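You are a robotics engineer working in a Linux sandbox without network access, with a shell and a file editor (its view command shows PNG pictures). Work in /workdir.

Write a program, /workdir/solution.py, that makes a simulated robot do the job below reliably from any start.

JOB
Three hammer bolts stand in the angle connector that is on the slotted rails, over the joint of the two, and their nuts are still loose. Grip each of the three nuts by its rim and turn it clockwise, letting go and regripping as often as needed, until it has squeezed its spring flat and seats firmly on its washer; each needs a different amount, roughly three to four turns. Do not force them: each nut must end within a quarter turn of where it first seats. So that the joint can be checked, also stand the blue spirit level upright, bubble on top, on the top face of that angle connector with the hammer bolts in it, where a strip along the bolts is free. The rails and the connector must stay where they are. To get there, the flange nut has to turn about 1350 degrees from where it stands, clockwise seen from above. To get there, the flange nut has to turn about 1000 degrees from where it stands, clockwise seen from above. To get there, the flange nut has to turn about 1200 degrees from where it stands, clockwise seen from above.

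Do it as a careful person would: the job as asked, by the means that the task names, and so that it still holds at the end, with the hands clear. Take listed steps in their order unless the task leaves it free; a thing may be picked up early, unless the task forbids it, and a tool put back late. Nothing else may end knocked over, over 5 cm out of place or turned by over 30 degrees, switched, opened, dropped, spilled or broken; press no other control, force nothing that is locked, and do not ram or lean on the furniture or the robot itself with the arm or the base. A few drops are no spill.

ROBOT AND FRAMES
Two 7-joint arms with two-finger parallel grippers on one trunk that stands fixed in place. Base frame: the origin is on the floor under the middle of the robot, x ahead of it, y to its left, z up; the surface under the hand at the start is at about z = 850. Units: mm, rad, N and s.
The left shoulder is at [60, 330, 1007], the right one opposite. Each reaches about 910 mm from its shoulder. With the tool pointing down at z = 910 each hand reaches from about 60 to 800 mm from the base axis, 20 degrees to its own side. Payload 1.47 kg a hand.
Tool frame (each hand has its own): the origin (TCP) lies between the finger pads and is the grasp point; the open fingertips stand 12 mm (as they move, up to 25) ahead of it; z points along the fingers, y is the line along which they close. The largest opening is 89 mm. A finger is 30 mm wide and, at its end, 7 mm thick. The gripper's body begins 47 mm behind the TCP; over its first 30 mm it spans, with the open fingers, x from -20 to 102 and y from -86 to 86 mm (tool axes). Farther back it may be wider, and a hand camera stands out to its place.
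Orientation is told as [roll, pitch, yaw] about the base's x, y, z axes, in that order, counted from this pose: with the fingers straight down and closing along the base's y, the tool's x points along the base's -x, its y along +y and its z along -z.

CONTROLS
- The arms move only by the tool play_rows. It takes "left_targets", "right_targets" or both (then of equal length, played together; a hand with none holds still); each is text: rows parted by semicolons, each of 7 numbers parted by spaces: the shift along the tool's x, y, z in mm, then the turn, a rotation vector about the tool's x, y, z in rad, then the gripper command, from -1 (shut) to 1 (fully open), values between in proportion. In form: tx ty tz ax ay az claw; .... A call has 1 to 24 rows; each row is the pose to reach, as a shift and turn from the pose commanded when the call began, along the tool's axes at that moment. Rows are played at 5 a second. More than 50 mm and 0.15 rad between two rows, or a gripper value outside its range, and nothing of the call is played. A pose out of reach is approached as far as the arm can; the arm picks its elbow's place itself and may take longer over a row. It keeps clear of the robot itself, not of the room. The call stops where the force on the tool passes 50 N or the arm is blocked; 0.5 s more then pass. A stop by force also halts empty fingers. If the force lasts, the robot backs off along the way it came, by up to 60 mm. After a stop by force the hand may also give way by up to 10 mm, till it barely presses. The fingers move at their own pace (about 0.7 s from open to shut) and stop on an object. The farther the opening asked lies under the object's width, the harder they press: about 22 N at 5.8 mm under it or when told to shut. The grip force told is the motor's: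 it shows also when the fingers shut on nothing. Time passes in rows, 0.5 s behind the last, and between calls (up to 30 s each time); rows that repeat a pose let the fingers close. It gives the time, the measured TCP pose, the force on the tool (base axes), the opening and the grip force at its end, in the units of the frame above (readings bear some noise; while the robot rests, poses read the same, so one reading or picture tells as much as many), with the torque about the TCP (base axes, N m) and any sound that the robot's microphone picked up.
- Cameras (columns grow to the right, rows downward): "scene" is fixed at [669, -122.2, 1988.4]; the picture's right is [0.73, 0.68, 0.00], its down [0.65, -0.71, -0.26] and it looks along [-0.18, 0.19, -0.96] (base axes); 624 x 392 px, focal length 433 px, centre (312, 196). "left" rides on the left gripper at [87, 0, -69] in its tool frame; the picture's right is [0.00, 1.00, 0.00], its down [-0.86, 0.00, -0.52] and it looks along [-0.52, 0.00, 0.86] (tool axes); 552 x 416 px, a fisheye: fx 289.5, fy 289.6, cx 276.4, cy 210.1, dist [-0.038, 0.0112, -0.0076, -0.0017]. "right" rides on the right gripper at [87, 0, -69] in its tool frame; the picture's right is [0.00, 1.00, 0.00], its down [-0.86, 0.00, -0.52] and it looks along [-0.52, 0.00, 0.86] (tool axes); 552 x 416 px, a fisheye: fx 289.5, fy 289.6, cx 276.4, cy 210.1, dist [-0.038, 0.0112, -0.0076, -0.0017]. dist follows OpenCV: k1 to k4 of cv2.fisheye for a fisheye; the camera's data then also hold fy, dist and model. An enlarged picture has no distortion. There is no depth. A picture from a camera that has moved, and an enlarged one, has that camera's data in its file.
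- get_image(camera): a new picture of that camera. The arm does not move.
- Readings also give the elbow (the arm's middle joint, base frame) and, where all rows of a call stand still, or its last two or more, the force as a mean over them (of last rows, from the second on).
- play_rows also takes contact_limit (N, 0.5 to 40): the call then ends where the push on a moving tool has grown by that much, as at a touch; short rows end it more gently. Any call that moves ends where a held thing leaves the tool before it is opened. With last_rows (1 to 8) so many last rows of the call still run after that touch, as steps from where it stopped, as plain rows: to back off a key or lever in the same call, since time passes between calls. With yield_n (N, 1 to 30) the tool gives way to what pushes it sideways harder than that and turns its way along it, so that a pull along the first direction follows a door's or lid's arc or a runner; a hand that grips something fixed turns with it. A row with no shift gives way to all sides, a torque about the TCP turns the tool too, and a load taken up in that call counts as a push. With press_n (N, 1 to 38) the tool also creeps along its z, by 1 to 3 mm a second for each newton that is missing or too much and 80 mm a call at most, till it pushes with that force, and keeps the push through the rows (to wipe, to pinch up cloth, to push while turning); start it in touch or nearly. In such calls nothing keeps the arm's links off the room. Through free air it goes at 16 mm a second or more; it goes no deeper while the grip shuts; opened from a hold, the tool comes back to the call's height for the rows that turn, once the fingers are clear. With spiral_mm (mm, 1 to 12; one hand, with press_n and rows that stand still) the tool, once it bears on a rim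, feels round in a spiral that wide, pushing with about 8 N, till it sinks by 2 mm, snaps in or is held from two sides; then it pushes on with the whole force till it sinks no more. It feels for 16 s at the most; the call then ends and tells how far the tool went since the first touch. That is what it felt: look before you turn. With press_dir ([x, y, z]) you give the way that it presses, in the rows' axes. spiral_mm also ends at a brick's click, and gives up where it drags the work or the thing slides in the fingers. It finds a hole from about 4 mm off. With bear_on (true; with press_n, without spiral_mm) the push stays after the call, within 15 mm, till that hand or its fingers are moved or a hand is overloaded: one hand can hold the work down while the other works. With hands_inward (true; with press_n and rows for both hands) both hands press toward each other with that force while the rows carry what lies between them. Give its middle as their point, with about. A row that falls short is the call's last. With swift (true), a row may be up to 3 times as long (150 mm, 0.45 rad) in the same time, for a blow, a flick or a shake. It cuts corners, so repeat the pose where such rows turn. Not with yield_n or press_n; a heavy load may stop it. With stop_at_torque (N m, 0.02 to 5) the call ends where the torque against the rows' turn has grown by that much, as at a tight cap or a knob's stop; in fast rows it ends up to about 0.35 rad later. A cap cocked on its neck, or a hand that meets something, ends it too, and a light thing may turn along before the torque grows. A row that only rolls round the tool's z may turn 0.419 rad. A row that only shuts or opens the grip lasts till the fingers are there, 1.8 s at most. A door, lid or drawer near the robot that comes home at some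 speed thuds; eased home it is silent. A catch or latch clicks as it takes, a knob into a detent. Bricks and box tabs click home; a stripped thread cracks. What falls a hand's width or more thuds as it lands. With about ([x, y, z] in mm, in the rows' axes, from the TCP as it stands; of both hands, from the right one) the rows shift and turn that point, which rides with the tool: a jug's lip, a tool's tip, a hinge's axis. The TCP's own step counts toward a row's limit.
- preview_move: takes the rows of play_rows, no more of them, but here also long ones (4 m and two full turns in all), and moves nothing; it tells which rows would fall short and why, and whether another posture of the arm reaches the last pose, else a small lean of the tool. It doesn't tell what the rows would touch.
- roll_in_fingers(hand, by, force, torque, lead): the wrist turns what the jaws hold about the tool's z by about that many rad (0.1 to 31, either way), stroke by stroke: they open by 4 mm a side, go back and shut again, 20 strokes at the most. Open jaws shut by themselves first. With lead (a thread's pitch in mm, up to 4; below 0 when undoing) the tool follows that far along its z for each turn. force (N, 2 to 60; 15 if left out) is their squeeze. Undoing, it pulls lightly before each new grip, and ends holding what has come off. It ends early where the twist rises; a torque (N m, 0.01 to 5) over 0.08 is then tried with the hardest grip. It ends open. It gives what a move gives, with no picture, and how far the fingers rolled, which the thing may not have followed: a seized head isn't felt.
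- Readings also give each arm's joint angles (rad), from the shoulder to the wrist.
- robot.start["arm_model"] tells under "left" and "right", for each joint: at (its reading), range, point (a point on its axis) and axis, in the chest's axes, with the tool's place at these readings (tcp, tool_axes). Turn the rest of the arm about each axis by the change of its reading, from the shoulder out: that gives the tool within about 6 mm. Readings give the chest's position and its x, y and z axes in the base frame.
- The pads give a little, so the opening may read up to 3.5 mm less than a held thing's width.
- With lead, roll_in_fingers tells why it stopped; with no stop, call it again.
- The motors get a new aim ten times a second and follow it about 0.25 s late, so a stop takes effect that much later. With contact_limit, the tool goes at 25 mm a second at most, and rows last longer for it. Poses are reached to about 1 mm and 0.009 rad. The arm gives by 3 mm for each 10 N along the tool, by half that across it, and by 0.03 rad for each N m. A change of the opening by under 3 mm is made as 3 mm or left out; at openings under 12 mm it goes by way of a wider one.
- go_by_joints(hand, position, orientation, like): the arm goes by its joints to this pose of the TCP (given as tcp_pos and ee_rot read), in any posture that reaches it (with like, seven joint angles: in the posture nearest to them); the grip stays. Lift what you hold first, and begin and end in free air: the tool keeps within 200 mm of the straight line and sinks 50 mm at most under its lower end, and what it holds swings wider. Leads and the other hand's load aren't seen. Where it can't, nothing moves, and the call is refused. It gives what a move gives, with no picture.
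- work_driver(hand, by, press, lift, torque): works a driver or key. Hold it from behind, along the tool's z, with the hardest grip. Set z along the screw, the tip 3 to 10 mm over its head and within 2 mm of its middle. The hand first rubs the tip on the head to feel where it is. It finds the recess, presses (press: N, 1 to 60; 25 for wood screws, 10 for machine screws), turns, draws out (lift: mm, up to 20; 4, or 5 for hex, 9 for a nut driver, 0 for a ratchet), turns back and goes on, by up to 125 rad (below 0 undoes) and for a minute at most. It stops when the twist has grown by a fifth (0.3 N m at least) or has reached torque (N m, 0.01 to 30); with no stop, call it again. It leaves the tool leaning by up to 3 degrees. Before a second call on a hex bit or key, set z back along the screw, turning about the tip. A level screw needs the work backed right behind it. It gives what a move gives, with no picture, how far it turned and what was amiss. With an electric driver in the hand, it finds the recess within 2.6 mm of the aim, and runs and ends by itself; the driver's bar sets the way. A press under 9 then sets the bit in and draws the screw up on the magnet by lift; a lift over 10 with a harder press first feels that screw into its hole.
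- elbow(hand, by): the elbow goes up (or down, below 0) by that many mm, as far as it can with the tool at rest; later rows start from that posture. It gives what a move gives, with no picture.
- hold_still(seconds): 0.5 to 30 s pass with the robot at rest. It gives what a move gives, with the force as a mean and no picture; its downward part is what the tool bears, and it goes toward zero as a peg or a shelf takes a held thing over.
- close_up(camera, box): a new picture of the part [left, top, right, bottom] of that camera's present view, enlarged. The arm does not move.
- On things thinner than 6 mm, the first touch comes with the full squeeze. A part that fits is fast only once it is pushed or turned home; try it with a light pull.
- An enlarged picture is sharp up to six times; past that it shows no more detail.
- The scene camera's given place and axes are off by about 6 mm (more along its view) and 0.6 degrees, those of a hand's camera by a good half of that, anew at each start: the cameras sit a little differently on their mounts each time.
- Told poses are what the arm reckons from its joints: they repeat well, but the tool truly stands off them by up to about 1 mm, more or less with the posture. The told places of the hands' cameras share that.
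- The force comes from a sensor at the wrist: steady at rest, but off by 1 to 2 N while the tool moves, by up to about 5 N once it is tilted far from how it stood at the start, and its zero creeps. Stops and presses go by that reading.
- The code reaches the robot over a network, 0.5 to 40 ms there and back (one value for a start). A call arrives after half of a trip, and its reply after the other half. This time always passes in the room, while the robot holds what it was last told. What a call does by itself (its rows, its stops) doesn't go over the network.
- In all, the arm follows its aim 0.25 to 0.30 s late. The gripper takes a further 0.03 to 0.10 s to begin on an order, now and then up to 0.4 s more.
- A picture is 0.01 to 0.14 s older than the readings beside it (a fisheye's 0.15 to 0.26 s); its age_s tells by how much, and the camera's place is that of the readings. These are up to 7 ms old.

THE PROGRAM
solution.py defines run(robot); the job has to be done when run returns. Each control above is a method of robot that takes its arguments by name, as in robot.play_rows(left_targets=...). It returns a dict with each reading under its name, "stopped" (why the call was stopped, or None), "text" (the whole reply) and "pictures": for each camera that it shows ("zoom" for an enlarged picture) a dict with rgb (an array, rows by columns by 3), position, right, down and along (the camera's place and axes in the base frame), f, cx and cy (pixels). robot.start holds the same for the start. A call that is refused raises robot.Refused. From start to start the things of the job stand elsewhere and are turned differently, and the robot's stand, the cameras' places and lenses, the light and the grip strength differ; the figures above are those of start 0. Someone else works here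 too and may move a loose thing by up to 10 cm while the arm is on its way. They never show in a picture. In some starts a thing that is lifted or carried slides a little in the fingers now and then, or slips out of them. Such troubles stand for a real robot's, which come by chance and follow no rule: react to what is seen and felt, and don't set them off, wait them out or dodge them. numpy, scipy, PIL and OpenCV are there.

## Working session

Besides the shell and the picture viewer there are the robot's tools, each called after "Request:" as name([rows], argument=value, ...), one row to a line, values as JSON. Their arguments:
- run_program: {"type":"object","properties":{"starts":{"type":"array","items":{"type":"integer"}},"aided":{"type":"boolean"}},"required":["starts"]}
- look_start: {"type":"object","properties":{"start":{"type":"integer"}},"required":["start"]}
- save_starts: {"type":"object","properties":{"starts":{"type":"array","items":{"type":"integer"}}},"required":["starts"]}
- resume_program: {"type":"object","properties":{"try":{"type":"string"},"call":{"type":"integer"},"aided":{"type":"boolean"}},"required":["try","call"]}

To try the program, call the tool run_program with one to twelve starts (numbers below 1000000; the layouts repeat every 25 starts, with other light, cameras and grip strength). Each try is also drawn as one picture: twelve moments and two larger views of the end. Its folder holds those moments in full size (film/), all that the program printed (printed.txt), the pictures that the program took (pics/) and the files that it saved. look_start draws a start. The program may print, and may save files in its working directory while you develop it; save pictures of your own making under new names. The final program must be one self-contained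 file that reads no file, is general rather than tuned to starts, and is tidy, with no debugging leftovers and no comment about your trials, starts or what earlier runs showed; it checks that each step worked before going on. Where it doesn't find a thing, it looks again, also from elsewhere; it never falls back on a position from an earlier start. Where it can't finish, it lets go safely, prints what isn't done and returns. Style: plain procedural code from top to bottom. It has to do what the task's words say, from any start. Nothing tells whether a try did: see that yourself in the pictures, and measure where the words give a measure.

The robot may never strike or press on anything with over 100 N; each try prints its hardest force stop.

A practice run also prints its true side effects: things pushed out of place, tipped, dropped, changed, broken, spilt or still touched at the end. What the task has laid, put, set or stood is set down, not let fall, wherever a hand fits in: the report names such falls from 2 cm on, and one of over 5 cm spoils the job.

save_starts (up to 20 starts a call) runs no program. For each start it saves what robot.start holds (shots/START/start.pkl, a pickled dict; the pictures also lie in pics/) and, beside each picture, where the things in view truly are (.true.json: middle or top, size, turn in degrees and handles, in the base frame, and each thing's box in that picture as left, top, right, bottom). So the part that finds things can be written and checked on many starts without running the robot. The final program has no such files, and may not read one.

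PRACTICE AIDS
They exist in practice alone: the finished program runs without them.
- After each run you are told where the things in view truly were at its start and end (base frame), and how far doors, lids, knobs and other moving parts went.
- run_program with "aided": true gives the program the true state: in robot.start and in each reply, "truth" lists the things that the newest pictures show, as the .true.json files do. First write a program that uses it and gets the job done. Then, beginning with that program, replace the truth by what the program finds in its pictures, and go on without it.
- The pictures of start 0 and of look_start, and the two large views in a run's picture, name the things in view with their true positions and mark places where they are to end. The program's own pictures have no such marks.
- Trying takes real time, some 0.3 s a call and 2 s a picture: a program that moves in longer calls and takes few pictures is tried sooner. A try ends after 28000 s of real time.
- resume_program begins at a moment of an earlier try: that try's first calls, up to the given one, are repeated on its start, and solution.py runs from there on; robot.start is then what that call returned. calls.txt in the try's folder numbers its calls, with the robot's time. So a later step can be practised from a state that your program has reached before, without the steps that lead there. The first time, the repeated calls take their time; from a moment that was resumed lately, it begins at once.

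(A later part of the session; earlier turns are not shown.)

```bash
cd /workdir && wc -l runs/030_start527/log.txt && grep -vE "park|get_image" runs/030_start527/log.txt | sed -E 's/ J [-0-9. ]+\[/ [/' | cut -c1-230 | sed -n 1,170p
```

```text
191 runs/030_start527/log.txt
  . 315.2 stand_level/examine_level/examine_level/travel l p 612.9 123.0 1055.2 r 0.00 0.00 2.78 F 0.1 0.3 -0.3 T -0.05 0.01 0.01 o 88.9 [2054, 2054, 2055] [(674, 116, 861, -89, 90)] 
EXAM [673. 102. 875.] -> (array([673., 116., 872.]), np.float64(91.0), np.float64(51.5), np.True_, True)
  . 316.7 stand_level/bring_to_strip/lift_level/grip_level/travel l p 613.0 123.4 1055.1 r -0.00 -0.01 1.58 F 0.3 0.2 0.0 T -0.02 0.03 0.03 o 76.0 [2054, 2054, 2055] [(674, 116, 861, -89, 90)] 
  . 317.8 stand_level/bring_to_strip/lift_level/grip_level/travel l p 671.7 151.1 1055.0 r 0.00 -0.00 1.58 F -0.1 0.1 0.2 T -0.01 -0.01 0.01 o 76.0 [2054, 2054, 2055] [(674, 116, 861, -89, 90)] 
  . 319.0 stand_level/bring_to_strip/lift_level/grip_level l p 672.2 150.1 928.5 r -0.00 -0.00 1.59 F -0.3 -0.5 0.7 T 0.04 -0.02 0.01 o 76.0 [2054, 2054, 2055] [(674, 116, 861, -89, 90)] 
  . 321.6 stand_level/bring_to_strip/lift_level/grip_level l p 671.9 151.7 876.0 r -0.00 -0.00 1.59 F 0.0 0.0 0.2 T 0.01 0.00 0.02 o 76.0 [2054, 2054, 2055] [(674, 116, 861, -89, 90)] 
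  . 322.9 stand_level/bring_to_strip/lift_level/grip_level l p 672.4 151.8 876.5 r -0.00 0.00 1.59 F -0.3 0.0 0.6 T 0.04 0.17 0.13 o 51.8 [2054, 2054, 2055] [(673, 116, 861, -89, 90)] 
  . 324.0 stand_level/bring_to_strip/lift_level/carry l p 672.6 151.4 896.9 r 0.00 0.00 1.59 F 0.9 -0.2 0.4 T 0.03 0.08 0.02 o 29.9 [2054, 2054, 2055] [(673, 116, 861, -88, 90)] stopped in row 1 (left hand): the held thing left th
  . stand_level/bring_to_strip/lift_level/put_back hold_still {'seconds': 0.5} [(673, 116, 861, -88, 90)]
  . 332.4 stand_level/examine_level/examine_level/travel l p 613.5 123.9 1054.6 r 0.00 0.00 2.78 F 0.0 0.0 0.2 T -0.02 0.00 0.00 o 88.9 [2054, 2054, 2055] [(673, 116, 861, -88, 90)] 
EXAM [672. 102. 875.] -> (array([672., 115., 872.]), np.float64(91.5), np.float64(51.4), np.True_, True)
  . 334.5 stand_level/bring_to_strip/lift_level/grip_level/travel l p 613.8 123.2 1054.8 r -0.00 -0.00 1.60 F 0.0 0.2 0.0 T -0.03 -0.01 0.01 o 76.0 [2054, 2054, 2055] [(673, 116, 861, -88, 90)] 
  . 335.6 stand_level/bring_to_strip/lift_level/grip_level/travel l p 671.3 150.5 1054.2 r 0.00 -0.00 1.60 F 0.3 0.3 0.0 T -0.03 0.05 0.01 o 76.0 [2054, 2054, 2055] [(673, 116, 861, -88, 90)] 
  . 336.8 stand_level/bring_to_strip/lift_level/grip_level l p 671.3 150.0 928.1 r 0.00 -0.00 1.60 F -0.1 0.1 0.8 T 0.00 -0.01 0.02 o 76.0 [2054, 2054, 2055] [(673, 116, 861, -88, 90)] 
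  . 339.3 stand_level/bring_to_strip/lift_level/grip_level l p 671.0 150.1 875.8 r 0.00 -0.00 1.60 F 0.3 -0.2 0.4 T 0.02 0.04 0.01 o 76.0 [2054, 2054, 2055] [(673, 116, 861, -88, 90)] 
  . 340.6 stand_level/bring_to_strip/lift_level/grip_level l p 671.2 149.7 877.1 r -0.00 0.01 1.60 F -1.5 -0.1 1.4 T 0.13 -0.10 0.06 o 51.8 [2054, 2054, 2055] [(672, 116, 861, -88, 90)] 
  . 341.5 stand_level/bring_to_strip/lift_level/carry l p 670.7 149.9 896.9 r -0.00 0.00 1.60 F 0.1 -0.1 -3.8 T 0.14 0.01 0.03 o 51.8 [2054, 2054, 2055] [(672, 116, 881, -88, 90)] 
  . stand_level/bring_to_strip/lift_level/hangs_well hold_still {'seconds': 0.5} [(672, 116, 881, -88, 90)]
  . 343.3 stand_level/bring_to_strip/lift_level/carry l p 670.8 150.2 896.4 r -0.00 0.01 1.58 F 0.0 0.0 -3.9 T 0.15 -0.01 0.02 o 51.8 [2054, 2054, 2055] [(671, 116, 880, -89, 90)] 
  . 344.1 stand_level/bring_to_strip/lift_level/carry l p 648.4 156.7 895.8 r -0.00 0.01 1.58 F -0.1 0.0 -4.2 T 0.14 -0.01 0.03 o 51.8 [2054, 2054, 2055] [(649, 123, 880, -89, 90)] 
  . 346.1 stand_level/bring_to_strip/lift_level/carry l p 647.7 157.7 1053.8 r -0.01 0.00 1.58 F -0.1 0.1 0.1 T -0.02 0.00 0.02 o 0.0 [2054, 2054, 2055] [(649, 120, 861, -89, 90)] stopped in row 6 (left hand): the held thing left 
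  . stand_level/bring_to_strip/lift_level/put_back hold_still {'seconds': 0.5} [(649, 120, 861, -89, 90)]
  . 354.1 stand_level/examine_level/examine_level/travel l p 590.6 130.5 1055.0 r 0.00 0.00 2.78 F -0.1 0.0 0.3 T 0.01 -0.02 0.01 o 88.9 [2054, 2054, 2055] [(649, 120, 861, -89, 90)] 
EXAM [648. 107. 875.] -> (array([648., 122., 872.]), np.float64(90.8), np.float64(51.7), np.True_, True)
  . 355.4 stand_level/bring_to_strip/lift_level/grip_level/travel l p 590.8 130.3 1054.9 r 0.00 0.00 1.58 F -0.1 0.0 0.0 T 0.01 -0.02 0.01 o 76.0 [2054, 2054, 2055] [(649, 120, 861, -89, 90)] 
  . 356.7 stand_level/bring_to_strip/lift_level/grip_level/travel l p 648.4 157.1 1055.5 r 0.00 0.00 1.59 F -0.2 0.2 -0.2 T -0.04 -0.04 0.01 o 76.0 [2054, 2054, 2055] [(649, 120, 861, -89, 90)] 
  . 358.0 stand_level/bring_to_strip/lift_level/grip_level l p 647.7 157.4 926.8 r 0.00 0.00 1.59 F 0.0 0.4 0.1 T -0.04 0.00 0.02 o 76.0 [2054, 2054, 2055] [(649, 120, 861, -89, 90)] 
  . 360.6 stand_level/bring_to_strip/lift_level/grip_level l p 648.0 156.8 876.9 r 0.00 0.00 1.59 F -0.2 0.1 0.2 T -0.02 -0.03 0.02 o 76.0 [2054, 2054, 2055] [(649, 120, 861, -89, 90)] 
  . 361.8 stand_level/bring_to_strip/lift_level/grip_level l p 647.8 156.7 876.9 r 0.00 0.00 1.59 F 0.1 -0.1 0.0 T 0.40 -0.07 -0.11 o 51.8 [2054, 2054, 2055] [(648, 120, 861, -89, 90)] 
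  . 362.9 stand_level/bring_to_strip/lift_level/carry l p 648.1 157.4 896.8 r -0.00 -0.01 1.58 F -0.2 0.3 -3.9 T 0.12 -0.04 0.01 o 51.8 [2054, 2054, 2055] [(648, 121, 881, -89, 90)] 
  . stand_level/bring_to_strip/lift_level/hangs_well hold_still {'seconds': 0.5} [(648, 121, 881, -89, 90)]
  . 364.6 stand_level/bring_to_strip/lift_level/carry l p 647.8 157.0 897.5 r -0.00 -0.00 1.58 F -0.1 0.2 -4.0 T 0.13 -0.03 0.01 o 51.8 [2054, 2054, 2055] [(648, 121, 881, -89, 90)] 
  . 365.4 stand_level/bring_to_strip/lift_level/carry l p 647.8 157.0 897.5 r -0.00 -0.00 1.58 F -0.2 0.4 -4.1 T 0.10 -0.04 0.01 o 51.8 [2054, 2054, 2055] [(648, 121, 881, -89, 90)] 
  . 367.1 stand_level/bring_to_strip/lift_level/carry l p 647.4 156.2 1054.7 r -0.00 -0.01 1.58 F 0.0 0.0 -4.6 T 0.14 -0.02 0.03 o 51.8 [2054, 2054, 2055] [(648, 120, 1038, -89, 90)] 
  . 368.5 stand_level/bring_to_strip/hand_over/carry l p 559.2 120.3 1090.2 r -0.00 -0.01 1.59 F 0.0 0.4 -4.1 T 0.09 0.00 0.01 o 51.8 [2054, 2054, 2055] [(560, 84, 1074, -89, 90)] 
  . 369.8 stand_level/bring_to_strip/hand_over/carry l p 566.6 67.3 1089.6 r -0.35 -0.00 1.58 F 0.1 -0.1 0.2 T 0.02 -0.01 0.01 o 0.0 [2054, 2054, 2055] [(547, 44, 861, -77, 90)] stopped in row 4 (left hand): the held thing left th
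  . stand_level/bring_to_strip/put_back hold_still {'seconds': 0.5} [(547, 44, 861, -77, 90)]
  . 377.5 stand_level/examine_level/examine_level/travel l p 495.3 64.1 1054.1 r 0.00 -0.00 2.59 F -0.2 0.1 0.2 T -0.02 -0.04 0.02 o 88.9 [2054, 2054, 2055] [(547, 44, 861, -77, 90)] 
EXAM [548.  31. 875.] -> (array([546.,  44., 872.]), np.float64(103.1), np.float64(51.4), np.True_, True)
  . 379.6 stand_level/bring_to_strip/lift_level/grip_level/travel l p 539.1 79.7 1055.6 r 0.00 -0.00 1.80 F -0.6 0.4 -0.1 T -0.06 -0.08 0.00 o 76.0 [2054, 2054, 2055] [(547, 44, 861, -77, 90)] 
  . 381.6 stand_level/bring_to_strip/lift_level/grip_level l p 538.7 77.9 925.8 r -0.00 0.00 1.80 F 0.0 0.2 0.1 T -0.02 0.00 0.02 o 76.0 [2054, 2054, 2055] [(547, 44, 861, -77, 90)] 
  . 384.1 stand_level/bring_to_strip/lift_level/grip_level l p 538.8 78.8 877.1 r -0.00 0.00 1.80 F 0.1 0.1 0.1 T -0.01 0.03 0.02 o 76.0 [2054, 2054, 2055] [(547, 44, 861, -77, 90)] 
  . 385.4 stand_level/bring_to_strip/lift_level/grip_level l p 538.9 78.7 877.0 r -0.00 0.00 1.80 F 0.4 0.3 0.4 T -0.09 -0.10 -0.01 o 51.8 [2054, 2054, 2055] [(547, 44, 861, -77, 90)] 
  . 386.3 stand_level/bring_to_strip/lift_level/carry l p 538.8 78.9 896.9 r 0.00 -0.01 1.80 F -0.1 0.1 -4.3 T 0.14 0.01 0.02 o 51.8 [2054, 2054, 2055] [(547, 44, 881, -77, 90)] 
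  . stand_level/bring_to_strip/lift_level/hangs_well hold_still {'seconds': 0.5} [(547, 44, 880, -77, 90)]
  . 388.7 stand_level/bring_to_strip/lift_level/carry l p 539.4 79.7 897.4 r 0.00 -0.00 1.60 F 0.1 0.2 0.1 T -0.02 0.02 0.01 o 0.0 [2054, 2054, 2055] [(547, 43, 861, -81, 90)] stopped in row 3 (left hand): the held thing left the 
  . stand_level/bring_to_strip/lift_level/put_back hold_still {'seconds': 0.5} [(547, 43, 861, -81, 90)]
  . 397.0 stand_level/examine_level/examine_level/travel l p 494.6 62.7 1054.5 r -0.00 -0.01 2.59 F 0.2 0.4 0.4 T -0.05 0.03 0.02 o 88.9 [2054, 2054, 2055] [(547, 43, 861, -81, 90)] 
EXAM [548.  30. 875.] -> (array([547.,  44., 872.]), np.float64(99.6), np.float64(51.7), np.True_, True)
  . 399.3 stand_level/bring_to_strip/lift_level/grip_level/travel l p 540.9 79.1 1055.0 r -0.00 -0.00 1.74 F 0.3 0.1 0.1 T -0.01 0.04 0.01 o 75.6 [2054, 2054, 2055] [(547, 43, 861, -81, 90)] 
  . 400.4 stand_level/bring_to_strip/lift_level/grip_level l p 541.3 78.4 926.8 r 0.00 0.00 1.74 F -0.3 -0.1 0.2 T 0.02 -0.04 0.02 o 75.6 [2054, 2054, 2055] [(547, 43, 861, -81, 90)] 
  . 403.0 stand_level/bring_to_strip/lift_level/grip_level l p 540.7 78.7 876.4 r 0.00 0.00 1.74 F 0.3 0.4 -0.1 T -0.05 0.05 0.02 o 75.6 [2054, 2054, 2055] [(547, 43, 861, -81, 90)] 
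  . 404.7 stand_level/bring_to_strip/lift_level/grip_level l p 540.7 78.7 876.4 r -0.00 -0.00 1.74 F 0.7 0.9 0.0 T -0.21 0.10 -0.06 o 51.8 [2054, 2054, 2055] [(547, 43, 861, -81, 90)] 
  . 405.6 stand_level/bring_to_strip/lift_level/carry l p 540.4 78.1 896.9 r -0.00 -0.01 1.74 F 0.0 0.5 -4.3 T 0.08 0.02 0.01 o 51.8 [2054, 2054, 2055] [(547, 42, 881, -81, 90)] 
  . stand_level/bring_to_strip/lift_level/hangs_well hold_still {'seconds': 0.5} [(547, 42, 881, -81, 90)]
  . 407.6 stand_level/bring_to_strip/lift_level/carry l p 540.8 78.3 897.0 r 0.00 0.00 1.59 F 0.2 0.0 -4.3 T 0.16 0.03 0.01 o 51.8 [2054, 2054, 2055] [(541, 42, 881, -89, 90)] 
  . 408.3 stand_level/bring_to_strip/lift_level/carry l p 540.9 78.4 896.7 r 0.00 0.00 1.59 F 0.2 0.2 -4.1 T 0.14 0.04 0.01 o 51.8 [2054, 2054, 2055] [(541, 42, 881, -89, 90)] 
  . 410.0 stand_level/bring_to_strip/lift_level/carry l p 541.2 79.2 1023.7 r 0.00 0.00 1.59 F -0.2 0.3 0.0 T -0.03 -0.03 0.02 o 0.0 [2054, 2054, 2055] [(541, 44, 861, -92, 90)] stopped in row 5 (left hand): the held thing left th
  . stand_level/bring_to_strip/lift_level/put_back hold_still {'seconds': 0.5} [(541, 44, 861, -92, 90)]
  . 417.8 stand_level/examine_level/examine_level/travel l p 489.9 64.6 1053.9 r -0.00 -0.00 2.59 F -0.2 0.3 -0.2 T -0.04 -0.04 0.02 o 88.9 [2054, 2054, 2055] [(541, 44, 861, -92, 90)] 
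EXAM [542.  32. 875.] -> (array([541.,  45., 872.]), np.float64(88.2), np.float64(51.6), np.True_, True)
  . 419.7 stand_level/draw_from_rail/travel l p 540.8 45.8 1054.1 r 0.00 0.00 -3.13 F 0.0 0.2 -0.3 T -0.01 0.01 0.01 o 69.8 [2054, 2054, 2055] [(541, 44, 861, -92, 90)] 
  . 426.4 stand_level/draw_from_rail l p 540.1 45.5 900.9 r -0.01 0.00 -3.13 F 0.2 0.1 -0.1 T -0.01 0.02 0.01 o 69.8 [2054, 2054, 2055] [(541, 44, 861, -92, 90)] 
  . 428.5 stand_level/draw_from_rail l p 540.7 44.7 890.6 r -0.00 0.00 -3.13 F 0.5 0.6 0.9 T -0.02 0.04 0.02 o 69.8 [2054, 2054, 2055] [(541, 44, 861, -92, 90)] stopped in row 8 (left hand): the force on the tool changed 
  . 430.2 stand_level/draw_from_rail l p 551.2 45.1 890.2 r 0.00 -0.00 -3.13 F -2.6 0.8 8.0 T 0.02 0.02 -0.04 o 70.6 [2054, 2054, 2055] [(549, 44, 861, -92, 90)] 
  . 437.8 stand_level/examine_level/examine_level/travel l p 497.6 63.1 1054.5 r 0.00 0.00 2.60 F -0.1 0.1 0.2 T 0.01 -0.02 0.02 o 88.6 [2054, 2054, 2055] [(549, 44, 861, -92, 90)] 
EXAM [551.  31. 875.] -> (array([549.,  45., 872.]), np.float64(88.3), np.float64(51.5), np.True_, True)
  . 439.2 stand_level/bring_to_strip/lift_level/grip_level/travel l p 497.7 62.8 1055.1 r -0.01 0.00 1.54 F 0.2 0.1 -0.2 T 0.00 0.01 0.01 o 75.6 [2054, 2054, 2055] [(549, 44, 861, -92, 90)] 
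  . 440.4 stand_level/bring_to_strip/lift_level/grip_level/travel l p 551.2 80.8 1055.2 r -0.00 0.00 1.54 F 0.0 0.3 0.1 T -0.02 -0.01 0.02 o 75.6 [2054, 2054, 2055] [(549, 44, 861, -92, 90)] 
  . 441.6 stand_level/bring_to_strip/lift_level/grip_level l p 550.1 79.8 927.5 r -0.00 0.00 1.54 F -0.1 0.1 0.1 T 0.00 -0.01 0.02 o 75.6 [2054, 2054, 2055] [(549, 44, 861, -92, 90)] 
  . 444.1 stand_level/bring_to_strip/lift_level/grip_level l p 550.2 80.3 876.2 r -0.00 0.00 1.54 F 0.2 0.2 0.0 T -0.02 0.03 0.03 o 75.6 [2054, 2054, 2055] [(549, 44, 861, -92, 90)] 
  . 445.4 stand_level/bring_to_strip/lift_level/grip_level l p 550.5 80.2 876.6 r 0.00 0.00 1.54 F -0.9 0.6 -0.1 T -0.14 -0.08 0.02 o 51.8 [2054, 2054, 2055] [(549, 44, 861, -92, 90)] 
  . 446.3 stand_level/bring_to_strip/lift_level/carry l p 550.9 80.9 896.4 r 0.00 -0.00 1.54 F 0.2 -0.1 -4.1 T 0.17 0.02 0.01 o 51.8 [2054, 2054, 2055] [(550, 45, 881, -92, 90)] 
  . stand_level/bring_to_strip/lift_level/hangs_well hold_still {'seconds': 0.5} [(550, 44, 881, -92, 90)]
  . 448.1 stand_level/bring_to_strip/lift_level/carry l p 551.2 80.0 897.0 r 0.00 -0.00 1.59 F 0.2 0.3 -4.3 T 0.11 0.02 0.02 o 51.8 [2054, 2054, 2055] [(552, 44, 881, -89, 90)] 
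  . 448.8 stand_level/bring_to_strip/lift_level/carry l p 551.2 80.1 897.1 r 0.00 -0.00 1.59 F 0.1 0.3 -4.3 T 0.11 0.01 0.03 o 51.8 [2054, 2054, 2055] [(552, 44, 881, -89, 90)] 
  . 450.6 stand_level/bring_to_strip/lift_level/carry l p 550.9 80.0 1056.0 r 0.00 -0.00 1.59 F 0.2 0.2 -4.2 T 0.12 0.02 0.01 o 51.8 [2054, 2054, 2055] [(552, 44, 1040, -89, 90)] 
  . 451.5 stand_level/bring_to_strip/hand_over/carry l p 560.8 119.1 1090.5 r 0.00 -0.00 1.59 F 0.0 -0.2 -4.1 T 0.19 -0.01 0.03 o 51.8 [2054, 2054, 2055] [(561, 83, 1075, -89, 90)] 
  . 455.0 stand_level/bring_to_strip/hand_over/carry l p 592.2 -106.4 1090.3 r -1.50 -0.00 1.59 F -0.6 0.6 0.9 T -0.01 0.08 -0.10 o 0.0 [2054, 2054, 2055] [(684, -123, 876, -113, 180)] stopped in row 16 (left hand): the held thing
  . stand_level/bring_to_strip/put_back hold_still {'seconds': 0.5} [(684, -123, 876, -113, 180)]
  . 464.3 stand_level/examine_level/examine_level/travel r p 619.3 -159.0 1054.8 r 0.00 -0.00 -2.84 F -0.2 1.1 0.5 T -0.16 -0.02 0.01 o 88.9 [2054, 2054, 2055] [(684, -123, 876, -113, 180)] 
EXAM [ 678. -140.  875.] -> (array([ 681., -141.,  902.]), np.float64(67.5), np.float64(23.7), np.False_, False)
  . 470.4 stand_level/examine_level/examine_level/travel r p 620.0 -158.6 1054.4 r -0.00 -0.00 -2.85 F 0.5 0.8 0.6 T -0.11 0.08 -0.01 o 88.9 [2054, 2054, 2055] [(684, -123, 876, -113, 180)] 
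EXAM [ 678. -140.  875.] -> (array([ 680., -141.,  902.]), np.float64(67.6), np.float64(23.8), np.False_, False)
  . 476.5 stand_level/examine_level/examine_level/travel r p 619.2 -159.5 1053.3 r 0.00 -0.00 -2.85 F 0.6 0.4 0.4 T -0.05 0.09 0.01 o 88.9 [2054, 2054, 2055] [(684, -123, 876, -113, 180)] 
EXAM [ 678. -140.  875.] -> (array([ 681., -141.,  902.]), np.float64(67.6), np.float64(23.7), np.False_, False)
  . 482.6 stand_level/examine_level/examine_level/travel r p 618.7 -158.4 1053.5 r 0.01 0.00 -2.84 F -0.4 1.0 -0.4 T -0.17 -0.06 -0.01 o 88.9 [2054, 2054, 2055] [(684, -123, 876, -113, 180)] 
EXAM [ 678. -140.  875.] -> (array([ 680., -141.,  902.]), np.float64(67.6), np.float64(23.6), np.False_, False)
  . 488.7 stand_level/examine_level/examine_level/travel r p 618.5 -159.3 1053.6 r -0.00 -0.00 -2.85 F 0.1 0.5 -0.1 T -0.08 0.02 0.00 o 88.9 [2054, 2054, 2055] [(684, -123, 876, -113, 180)] 
EXAM [ 678. -140.  875.] -> (array([ 680., -141.,  902.]), np.float64(67.4), np.float64(23.6), np.False_, False)
  . 494.6 stand_level/examine_level/examine_level/travel r p 619.0 -156.9 1053.5 r 0.00 -0.01 -2.84 F -0.2 0.8 -0.4 T -0.12 -0.04 -0.01 o 88.9 [2054, 2054, 2055] [(684, -123, 876, -113, 180)] 
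EXAM [ 678. -140.  875.] -> (array([ 680., -140.,  902.]), np.float64(67.5), np.float64(23.3), np.False_, False)
  . 500.7 stand_level/examine_level/examine_level/travel r p 619.4 -158.6 1055.4 r -0.00 -0.00 -2.85 F 0.4 0.6 0.1 T -0.10 0.07 -0.01 o 88.9 [2054, 2054, 2055] [(684, -123, 876, -113, 180)] 
EXAM [ 678. -140.  875.] -> (array([ 681., -141.,  902.]), np.float64(67.9), np.float64(23.7), np.False_, False)
  . 508.3 stand_level/examine_level/examine_level/travel r p 618.4 -159.1 1055.6 r -0.01 -0.00 -2.85 F 0.0 1.0 0.1 T -0.14 0.00 -0.01 o 88.9 [2054, 2054, 2055] [(684, -123, 876, -113, 180)] 
EXAM [ 678. -140.  875.] -> (array([ 680., -141.,  902.]), np.float64(67.5), np.float64(23.5), np.False_, False)
  . 514.4 stand_level/examine_level/examine_level/travel r p 619.2 -159.2 1055.2 r 0.01 0.00 -2.85 F 0.3 1.0 0.3 T -0.14 0.05 -0.01 o 88.9 [2054, 2054, 2055] [(684, -123, 876, -113, 180)] 
EXAM [ 678. -140.  875.] -> (array([ 680., -141.,  902.]), np.float64(67.6), np.float64(23.8), np.False_, False)
  . 520.5 stand_level/examine_level/examine_level/travel r p 619.8 -159.4 1054.6 r 0.00 -0.01 -2.85 F 0.1 0.8 0.3 T -0.10 0.01 0.00 o 88.9 [2054, 2054, 2055] [(684, -123, 876, -113, 180)] 
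EXAM [ 678. -140.  875.] -> (array([ 680., -141.,  902.]), np.float64(67.5), np.float64(23.8), np.False_, False)
  . 526.8 stand_level/examine_level/examine_level/travel r p 619.4 -158.3 1053.7 r 0.00 -0.01 -2.85 F 0.3 0.8 0.1 T -0.11 0.05 -0.01 o 88.9 [2054, 2054, 2055] [(684, -123, 876, -113, 180)] 
EXAM [ 678. -140.  875.] -> (array([ 681., -141.,  902.]), np.float64(67.6), np.float64(23.7), np.False_, False)
  . 533.6 stand_level/examine_level/examine_level/travel r p 619.4 -157.6 1053.5 r 0.00 -0.00 -2.84 F 0.3 0.5 0.1 T -0.06 0.03 -0.01 o 88.9 [2054, 2054, 2055] [(684, -123, 876, -113, 180)] 
EXAM [ 678. -140.  875.] -> (array([ 680., -141.,  902.]), np.float64(67.3), np.float64(23.2), np.False_, False)
  . 540.3 stand_level/examine_level/examine_level/travel r p 619.2 -159.7 1055.1 r 0.00 0.00 -2.85 F 0.3 0.9 0.0 T -0.13 0.05 0.00 o 88.9 [2054, 2054, 2055] [(684, -123, 876, -113, 180)] 
EXAM [ 678. -140.  875.] -> (array([ 680., -141.,  902.]), np.float64(67.5), np.float64(23.5), np.False_, False)
  . 547.2 stand_level/examine_level/examine_level/travel r p 619.9 -158.1 1055.3 r 0.00 0.00 -2.85 F 0.0 0.9 0.3 T -0.12 -0.01 -0.01 o 88.9 [2054, 2054, 2055] [(684, -123, 876, -113, 180)] 
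EXAM [ 679. -140.  875.] -> (array([ 681., -141.,  902.]), np.float64(67.6), np.float64(23.8), np.False_, False)
  . 554.1 stand_level/examine_level/examine_level/travel r p 618.9 -159.4 1055.3 r -0.01 0.00 -2.85 F 0.8 1.0 0.5 T -0.14 0.12 0.00 o 88.9 [2054, 2054, 2055] [(684, -123, 876, -113, 180)] 
EXAM [ 678. -140.  875.] -> (array([ 681., -141.,  902.]), np.float64(67.5), np.float64(23.5), np.False_, False)
  . 561.7 stand_level/examine_level/examine_level/travel r p 617.7 -158.8 1055.2 r 0.00 0.00 -2.84 F 0.3 0.8 -0.1 T -0.11 0.05 -0.01 o 88.9 [2054, 2054, 2055] [(684, -123, 876, -113, 180)] 
EXAM [ 678. -140.  875.] -> (array([ 680., -141.,  902.]), np.float64(67.5), np.float64(23.4), np.False_, False)
  . 568.5 stand_level/examine_level/examine_level/travel r p 619.6 -158.1 1053.7 r 0.00 -0.01 -2.85 F 0.9 1.3 -0.9 T -0.18 0.14 -0.01 o 88.9 [2054, 2054, 2055] [(684, -123, 876, -113, 180)] 
EXAM [ 678. -140.  875.] -> (array([ 681., -141.,  902.]), np.float64(67.3), np.float64(23.2), np.False_, False)
NOTDONE the spirit level does not stand on the connector
```

```bash
cd /workdir && ls runs/028_start527 runs/028_start527/film | head -40; sed -n 150,165p runs/028_start527/calls.txt | cut -c1-220; for s in 527 529 532; do echo == $s; grep -n -i -E "left the|thud|held thing" runs/028_start$s/calls.txt | cut -c1-200; done; grep -l "held thing" runs/*/log.txt | head -50
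```

```text
runs/028_start527:
calls.txt
film
film.png
pics
printed.txt
solution.py

runs/028_start527/film:
00_0s.png
01_38s.png
02_74s.png
03_104s.png
04_146s.png
05_205s.png
06_269s.png
07_329s.png
08_395s.png
09_437s.png
10_481s.png
11_538s.png
150 248.8 s play_rows
151 249.8 s play_rows
152 252.1 s play_rows
153 253.1 s play_rows
154 255.2 s play_rows
155 256.2 s play_rows
156 258.4 s play_rows
157 259.7 s play_rows
158 260.9 s play_rows
159 261.8 s play_rows
160 263.9 s play_rows
161 265.2 s play_rows
162 266.1 s play_rows
163 269.3 s play_rows
164 269.3 s get_image
165 272.7 s play_rows
== 527
== 529
== 532
runs/009_start12/log.txt
runs/009_start5/log.txt
runs/010_start16/log.txt
runs/010_start18/log.txt
runs/010_start19/log.txt
runs/010_start23/log.txt
runs/015_start9/log.txt
runs/020_start22/log.txt
runs/020_start9/log.txt
runs/022_start209/log.txt
runs/026_start218/log.txt
runs/027_start322/log.txt
runs/027_start323/log.txt
runs/030_start527/log.txt
```

View /workdir/start0/pics/000_scene.png

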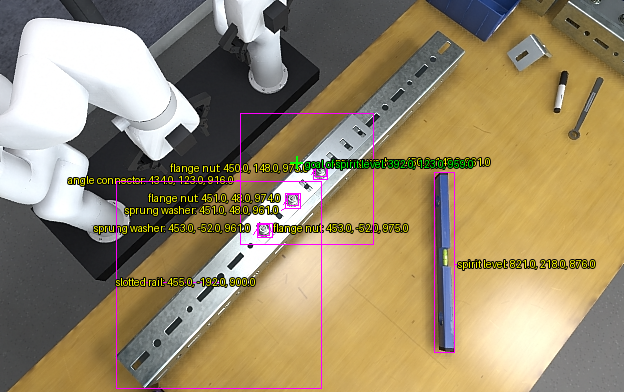

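```bash
cd /workdir && for f in $(grep -l "held thing" runs/*/log.txt | grep -v 030_); do echo "== $f"; grep -B2 "held thing" $f | sed -E 's/ J [-0-9. ]+\[/ [/; s/stand_level\///; s/ T [-0-9. ]+o/ o/; s/\[[0-9, ]+\] \[/[/' | cut -c1-190; done
```

```text
== runs/009_start12/log.txt
shut t 39.5 [596, 157, 888] Fz 0.1 o 22.1 | ([596.0, 158.0, 876.0], -90.0, 0, [850.0, 902.0]) [-1, 0, 12]  
lift15 t 40.4 [596, 157, 903] Fz -3.6 o 22.1 | ([596.0, 157.0, 890.0], -90.0, 1, [863.0, 918.0]) [0, 0, 13]  
lift t 41.9 [596, 157, 1017] Fz 0.2 o 0.0 | ([597.0, 156.0, 876.0], -90.0, 0, [850.0, 902.0]) [1, -1, 141] stopped in row 4 (left hand): the held thing left the tool; the comman 
== runs/009_start5/log.txt
shut t 14.8 [628, 38, 888] Fz 0.1 o 21.9 | ([628.0, 37.0, 876.0], -88.0, 0, [850.0, 902.0]) [1, 0, 12]  
lift15 t 15.7 [628, 37, 902] Fz -4.0 o 21.9 | ([628.0, 37.0, 890.0], -88.0, 1, [862.0, 919.0]) [0, 0, 12]  
lift t 17.3 [628, 36, 1054] Fz 0.1 o 0.0 | ([677.0, 38.0, 861.0], -89.0, 90, [850.0, 872.0]) [1, -48, 193] stopped in row 5 (left hand): the held thing left the tool; the comman ['heard: thu
== runs/010_start16/log.txt
left 0
shut t 33.0 [647, 131, 887] Fz -0.1 o 21.9 | ([647.0, 131.0, 876.0], -90.0, 0, [850.0, 902.0]) [0, 0, 11]  
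lift t 34.7 [648, 132, 975] Fz 0.6 o 0.0 | ([649.0, 130.0, 876.0], -90.0, 0, [850.0, 902.0]) [2, -1, 99] stopped in row 7 (left hand): the held thing left the tool; the comman 
LOST 1 lift t 34.7 [648, 132, 975] Fz 0.6 o 0.0 | ([649.0, 130.0, 876.0], -90.0, 0, [850.0, 902.0]) [2, -1, 99] stopped in row 7 (left hand): the held thing left the tool; the comman 
--
shut t 71.1 [648, 131, 888] Fz 0.0 o 21.9 | ([649.0, 131.0, 876.0], -90.0, 0, [850.0, 902.0]) [0, 0, 12]  
lift t 74.0 [649, 130, 1058] Fz -4.1 o 21.9 | ([650.0, 129.0, 1010.0], -90.0, 1, [983.0, 1036.0]) [1, -1, 48]  
carried t 77.0 [486, 168, 1059] Fz 0.4 o 0.0 | ([668.0, 169.0, 861.0], -92.0, 90, [850.0, 872.0]) [-2, -183, 197] stopped in row 12 (left hand): the held thing left the tool; the comma ['hea
LOST 3 carried t 77.0 [486, 168, 1059] Fz 0.4 o 0.0 | ([668.0, 169.0, 861.0], -92.0, 90, [850.0, 872.0]) [-2, -183, 197] stopped in row 12 (left hand): the held thing left the tool; the comm
== runs/010_start18/log.txt
left 0
shut t 52.3 [599, 129, 888] Fz 0.1 o 22.0 | ([599.0, 129.0, 876.0], -90.0, 0, [850.0, 902.0]) [0, 0, 12]  
lift t 53.6 [599, 129, 953] Fz 0.0 o 0.0 | ([601.0, 129.0, 876.0], -90.0, 0, [850.0, 902.0]) [0, -2, 77] stopped in row 5 (left hand): the held thing left the tool; the comman 
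LOST 2 lift t 53.6 [599, 129, 953] Fz 0.0 o 0.0 | ([601.0, 129.0, 876.0], -90.0, 0, [850.0, 902.0]) [0, -2, 77] stopped in row 5 (left hand): the held thing left the tool; the comman 
== runs/010_start19/log.txt
left 0
shut t 60.5 [598, 130, 888] Fz 0.0 o 22.1 | ([598.0, 130.0, 876.0], 90.0, 0, [850.0, 902.0]) [0, 0, 12]  
lift t 62.0 [598, 130, 963] Fz 0.3 o 0.0 | ([600.0, 131.0, 876.0], 90.0, 0, [850.0, 902.0]) [-1, -2, 87] stopped in row 6 (left hand): the held thing left the tool; the comman 
LOST 2 lift t 62.0 [598, 130, 963] Fz 0.3 o 0.0 | ([600.0, 131.0, 876.0], 90.0, 0, [850.0, 902.0]) [-1, -2, 87] stopped in row 6 (left hand): the held thing left the tool; the comman 
--
low t 79.6 [415, 73, 1020] Fz -4.2 o 22.1 | ([415.0, 72.0, 1008.0], 90.0, 0, [982.0, 1034.0]) [1, 0, 12]  
rise t 80.9 [414, 72, 1058] Fz -4.0 o 22.1 | ([414.0, 72.0, 1046.0], 90.0, 0, [1020.0, 1072.0]) [1, 0, 12]  
back t 84.1 [600, 131, 1058] Fz 0.0 o 0.0 | ([549.0, 126.0, 863.0], 90.0, 94, [851.0, 876.0]) [5, 52, 195] stopped in row 13 (left hand): the held thing left the tool; the comma ['heard: thu
LOST 3 back t 84.1 [600, 131, 1058] Fz 0.0 o 0.0 | ([549.0, 126.0, 863.0], 90.0, 94, [851.0, 876.0]) [5, 52, 195] stopped in row 13 (left hand): the held thing left the tool; the comma ['hea
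== runs/010_start23/log.txt
left 0
shut t 61.6 [596, 131, 888] Fz 0.2 o 22.0 | ([595.0, 131.0, 876.0], -90.0, 0, [850.0, 902.0]) [0, 0, 12]  
lift t 64.4 [596, 131, 1044] Fz -0.2 o 0.0 | ([598.0, 131.0, 876.0], -90.0, 0, [850.0, 902.0]) [0, -2, 168] stopped in row 12 (left hand): the held thing left the tool; the comma ['heard: th
LOST 2 lift t 64.4 [596, 131, 1044] Fz -0.2 o 0.0 | ([598.0, 131.0, 876.0], -90.0, 0, [850.0, 902.0]) [0, -2, 168] stopped in row 12 (left hand): the held thing left the tool; the comma ['he
--
shut t 73.0 [598, 131, 888] Fz 0.2 o 22.0 | ([597.0, 131.0, 876.0], -90.0, 0, [850.0, 902.0]) [0, 1, 12]  
lift t 76.0 [599, 131, 1058] Fz -4.3 o 22.0 | ([598.0, 130.0, 1010.0], -90.0, 0, [984.0, 1036.0]) [1, 0, 48]  
carried t 78.9 [432, 78, 1058] Fz 0.3 o 0.0 | ([616.0, 81.0, 862.0], -93.0, 90, [850.0, 874.0]) [-2, -183, 197] stopped in row 12 (left hand): the held thing left the tool; the comma 
LOST 3 carried t 78.9 [432, 78, 1058] Fz 0.3 o 0.0 | ([616.0, 81.0, 862.0], -93.0, 90, [850.0, 874.0]) [-2, -183, 197] stopped in row 12 (left hand): the held thing left the tool; the comma 
== runs/015_start9/log.txt
  . 146.5  r p 608.9 110.4 1086.7 r 1.57 0.06 -1.57 F 2.3 0.7 -2.8 o 70.5 [(621, 63, 1062, 92, 28)] 
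  . 148.0  r p 524.1 135.1 1095.9 r 1.57 -0.01 -1.57 F 2.5 0.5 -2.8 o 74.8 [(534, 82, 1068, 92, 28)] 
  . 149.4  r p 484.9 15.9 1131.5 r 1.09 -0.00 -1.57 F 2.2 0.5 0.4 o 72.1 [(544, 35, 991, 118, 89)] stopped in row 4 (right hand): the held thing left the tool;
== runs/020_start22/log.txt
  . 124.9 bring_to_strip/lift_level/carry/carry l p 613.3 73.5 1054.4 r 0.00 0.00 1.59 F 0.2 -0.3 -4.1 o 52.1 [(615, 43, 1039, 91, 90)] 
  . 126.2 bring_to_strip/hand_over/carry/carry l p 560.4 120.6 1089.3 r 0.00 0.00 1.59 F 0.2 0.1 -4.0 o 52.1 [(562, 90, 1073, 91, 90)] 
  . 128.7 bring_to_strip/hand_over/carry/carry l p 581.1 -24.0 1089.5 r -0.96 0.00 1.59 F -0.1 -0.2 0.2 o 0.0 [(635, -30, 861, 94, 90)] stopped in row 10 (left hand): the held thing left the
--
  . 149.2 bring_to_strip/lift_level/carry/carry r p 632.6 -68.4 1054.8 r 0.00 0.00 -1.55 F 0.0 0.1 -3.8 o 52.1 [(632, -30, 1038, 91, 90)] 
  . 151.3 bring_to_strip/hand_over/carry/carry r p 559.8 -119.5 1091.0 r 0.00 0.00 -1.55 F -0.1 -0.2 -4.2 o 52.1 [(560, -81, 1074, 91, 90)] 
  . 153.7 bring_to_strip/hand_over/carry/carry r p 578.7 6.4 1090.4 r 0.84 0.00 -1.56 F -0.4 0.1 0.8 o 0.0 [(599, 17, 861, 84, 90)] stopped in row 9 (right hand): the held thing left the too
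--
  . 175.2 bring_to_strip/lift_level/carry/carry l p 601.5 46.8 1054.4 r -0.00 -0.01 1.58 F 0.3 -0.3 -4.3 o 52.1 [(603, 17, 1038, 91, 90)] 
  . 176.6 bring_to_strip/hand_over/carry/carry l p 560.0 119.7 1089.8 r 0.00 -0.00 1.59 F 0.3 0.0 -3.9 o 52.1 [(561, 89, 1073, 91, 90)] 
  . 178.4 bring_to_strip/hand_over/carry/carry l p 572.4 33.9 1090.7 r -0.57 -0.01 1.59 F 0.0 -0.1 0.1 o 0.0 [(575, 34, 861, 98, 90)] stopped in row 6 (left hand): the held thing left the to
== runs/020_start9/log.txt
  . 72.2 bring_to_strip/lift_level/carry/carry r p 605.7 7.3 895.7 r 0.00 0.00 1.58 F -0.2 -0.2 -3.9 o 52.1 [(606, -30, 881, 90, 90)] 
  . 73.2 bring_to_strip/lift_level/carry/carry r p 613.5 -26.8 899.9 r -0.00 0.00 1.58 F -0.3 -0.1 0.2 o 52.1 [(613, -66, 861, 91, 90)] 
  . 74.0 bring_to_strip/lift_level/carry/carry r p 612.9 -27.3 910.1 r 0.00 -0.00 1.58 F -0.2 -0.3 -0.1 o 0.0 [(613, -66, 861, 91, 90)] stopped in row 1 (right hand): the held thing left the
--
  . 96.1 bring_to_strip/lift_level/carry/carry r p 613.3 -27.7 897.3 r 0.00 0.00 1.58 F -0.1 0.0 -3.9 o 52.1 [(614, -66, 881, 91, 90)] 
  . 96.9 bring_to_strip/lift_level/carry/carry r p 613.3 -27.5 897.2 r 0.00 0.00 1.58 F -0.1 0.0 -3.9 o 52.1 [(614, -65, 881, 91, 90)] 
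  . 99.2 bring_to_strip/lift_level/carry/carry r p 613.0 -27.5 1054.5 r 0.00 0.00 1.58 F -0.1 -0.2 0.1 o 0.0 [(623, -68, 861, 91, 90)] stopped in row 6 (right hand): the held thing left the 
== runs/022_start209/log.txt
  . 282.2 bring_to_strip/lift_level/carry r p 602.8 -35.8 907.3 r 0.01 0.00 -1.56 F 0.3 0.0 -4.3 o 22.0 [] [] 
  . 283.9 bring_to_strip/lift_level/carry r p 602.2 -35.7 1054.8 r 0.01 0.00 -1.56 F -0.1 0.0 -4.3 o 22.0 [] [] 
  . 285.1 bring_to_strip/carry r p 516.2 35.6 1061.3 r 0.01 -0.00 -1.56 F 0.1 -0.1 0.2 o 0.0 [] [] stopped in row 5 (right hand): the held thing left the tool; heard: thud
== runs/026_start218/log.txt
  . 317.8 bring_to_strip/lift_level/carry l p 641.0 132.3 908.3 r 0.00 0.00 1.59 F -0.2 0.3 -4.3 o 22.1 [] [] 
  . 319.5 bring_to_strip/lift_level/carry l p 640.2 132.2 1054.9 r -0.00 0.00 1.58 F -0.3 0.3 -3.8 o 22.1 [] [] 
  . 320.9 bring_to_strip/carry l p 526.1 128.0 1062.3 r -0.01 -0.00 1.58 F -0.3 0.6 -0.2 o 0.0 [] [] stopped in row 5 (left hand): the held thing left the tool; 
== runs/027_start322/log.txt
  . 42.7 bring_to_strip/lift_level/carry/carry r p 639.4 -36.0 908.2 r -0.01 0.00 -1.55 F 0.1 0.0 -4.2 o 22.1 [(639, -34, 896, 91, 0)] 
  . 43.8 bring_to_strip/lift_level/carry/carry r p 612.3 -54.2 908.1 r -0.01 0.00 -1.56 F 0.2 0.0 -4.2 o 22.1 [(612, -52, 896, 91, 0)] 
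  . 45.1 bring_to_strip/lift_level/carry/carry r p 613.1 -54.6 997.3 r -0.00 0.01 -1.56 F -0.1 -0.2 0.1 o 0.0 [(613, -53, 876, 91, 0)] stopped in row 4 (right hand): the held thing left the 
== runs/027_start323/log.txt
  . 88.1 bring_to_strip/lift_level/carry/carry l p 299.6 116.8 896.3 r 0.00 0.01 1.58 F 0.1 0.6 -4.0 o 51.9 [(300, 84, 881, -89, 90)] 
  . 88.8 bring_to_strip/lift_level/carry/carry l p 299.6 117.0 896.5 r 0.00 0.01 1.58 F 0.1 0.3 -3.9 o 51.9 [(300, 84, 881, -89, 90)] 
  . 90.1 bring_to_strip/lift_level/carry/carry l p 299.2 117.5 989.7 r -0.00 0.00 1.58 F 0.2 0.3 0.2 o 0.0 [(291, 84, 861, -85, 90)] stopped in row 4 (left hand): the held thing left the too
--
  . 108.9 bring_to_strip/lift_level/carry/carry l p 286.7 117.7 1054.8 r 0.00 0.00 1.58 F 0.2 0.2 -4.1 o 51.9 [(288, 84, 1039, -89, 90)] 
  . 111.5 bring_to_strip/hand_over/carry/carry l p 559.8 119.2 1090.3 r -0.00 0.00 1.58 F -0.1 -0.1 -3.7 o 51.9 [(560, 86, 1067, -89, 90)] 
  . 112.9 bring_to_strip/hand_over/carry/carry l p 568.5 60.4 1091.0 r -0.40 0.00 1.59 F 0.0 0.0 0.3 o 0.0 [(559, 53, 861, -84, 90)] stopped in row 5 (left hand): the held thing left the too
--
  . 148.4 bring_to_strip/lift_level/grip_level l p 591.1 86.9 877.2 r 0.00 -0.00 1.69 F 0.1 0.2 0.4 o 75.9 [(596, 54, 861, -83, 90)] 
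  . 149.7 bring_to_strip/lift_level/grip_level l p 591.3 86.8 877.7 r -0.00 0.00 1.69 F -0.5 0.5 0.5 o 51.9 [(595, 54, 861, -83, 90)] 
  . 151.1 bring_to_strip/lift_level/carry/carry l p 591.1 86.2 896.8 r -0.00 0.01 1.69 F 0.3 0.2 0.8 o 0.0 [(599, 53, 861, -84, 90)] stopped in row 1 (left hand): the held thing left the too
  . bring_to_strip/lift_level/put_back/put_back hold_still {'seconds': 0.5} [(599, 53, 861, -84, 90)]
  . 153.1 spot_level/park/rise l p 591.1 86.7 928.4 r -0.01 0.01 1.69 F -0.1 0.1 0.3 o 0.0 [(599, 53, 861, -84, 90)] stopped in row 1 (left hand): the held thing left the tool; 
```

```bash
cd /workdir && for s in 527 529 532; do echo == $s; awk '$1>163{printf "%s:%s ", $2, substr($4,1,4)}' runs/028_start$s/calls.txt | sed -E 's/[0-9.]+:play //g'; echo; done; ls runs/029_start527 runs/029_start529
```

```text
== 527
269.3:get_ 272.7:get_ 290.0:get_ 293.2:get_ 302.5:hold 306.4:hold 311.1:get_ 315.1:get_ 324.4:hold 325.4:hold 329.5:get_ 332.8:get_ 342.3:hold 346.8:hold 349.8:get_ 352.9:get_ 362.9:hold 370.3:hold 373.2:get_ 376.1:get_ 394.9:get_ 398.7:get_ 408.1:hold 412.4:hold 416.7:get_ 419.9:get_ 437.2:get_ 440.3:get_ 449.4:hold 453.7:hold 456.5:get_ 459.6:get_ 469.1:hold 477.4:hold 480.6:get_ 483.9:get_ 495.5:hold 521.5:go_b 535.5:get_ 
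== 529
278.0:get_ 281.0:get_ 299.6:get_ 303.4:get_ 312.5:hold 316.7:hold 319.8:get_ 323.8:get_ 337.6:get_ 342.1:get_ 356.6:get_ 360.8:get_ 375.0:get_ 379.8:get_ 394.6:get_ 398.6:get_ 413.1:get_ 417.4:get_ 431.5:get_ 435.9:get_ 452.3:get_ 455.6:get_ 475.1:get_ 478.0:get_ 488.5:hold 504.5:hold 508.8:get_ 512.6:get_ 524.1:hold 527.0:hold 531.6:get_ 535.4:get_ 545.2:hold 546.2:hold 550.0:get_ 553.0:get_ 563.5:hold 609.1:get_ 
== 532
282.5:get_ 286.6:get_ 307.2:get_ 311.0:get_ 321.4:hold 325.1:hold 329.1:get_ 332.0:get_ 341.7:hold 356.6:get_ 
runs/029_start527:
calls.txt
film
film.png
log.txt
pics
printed.txt
solution.py

runs/029_start529:
calls.txt
film
film.png
log.txt
pics
printed.txt
solution.py
```

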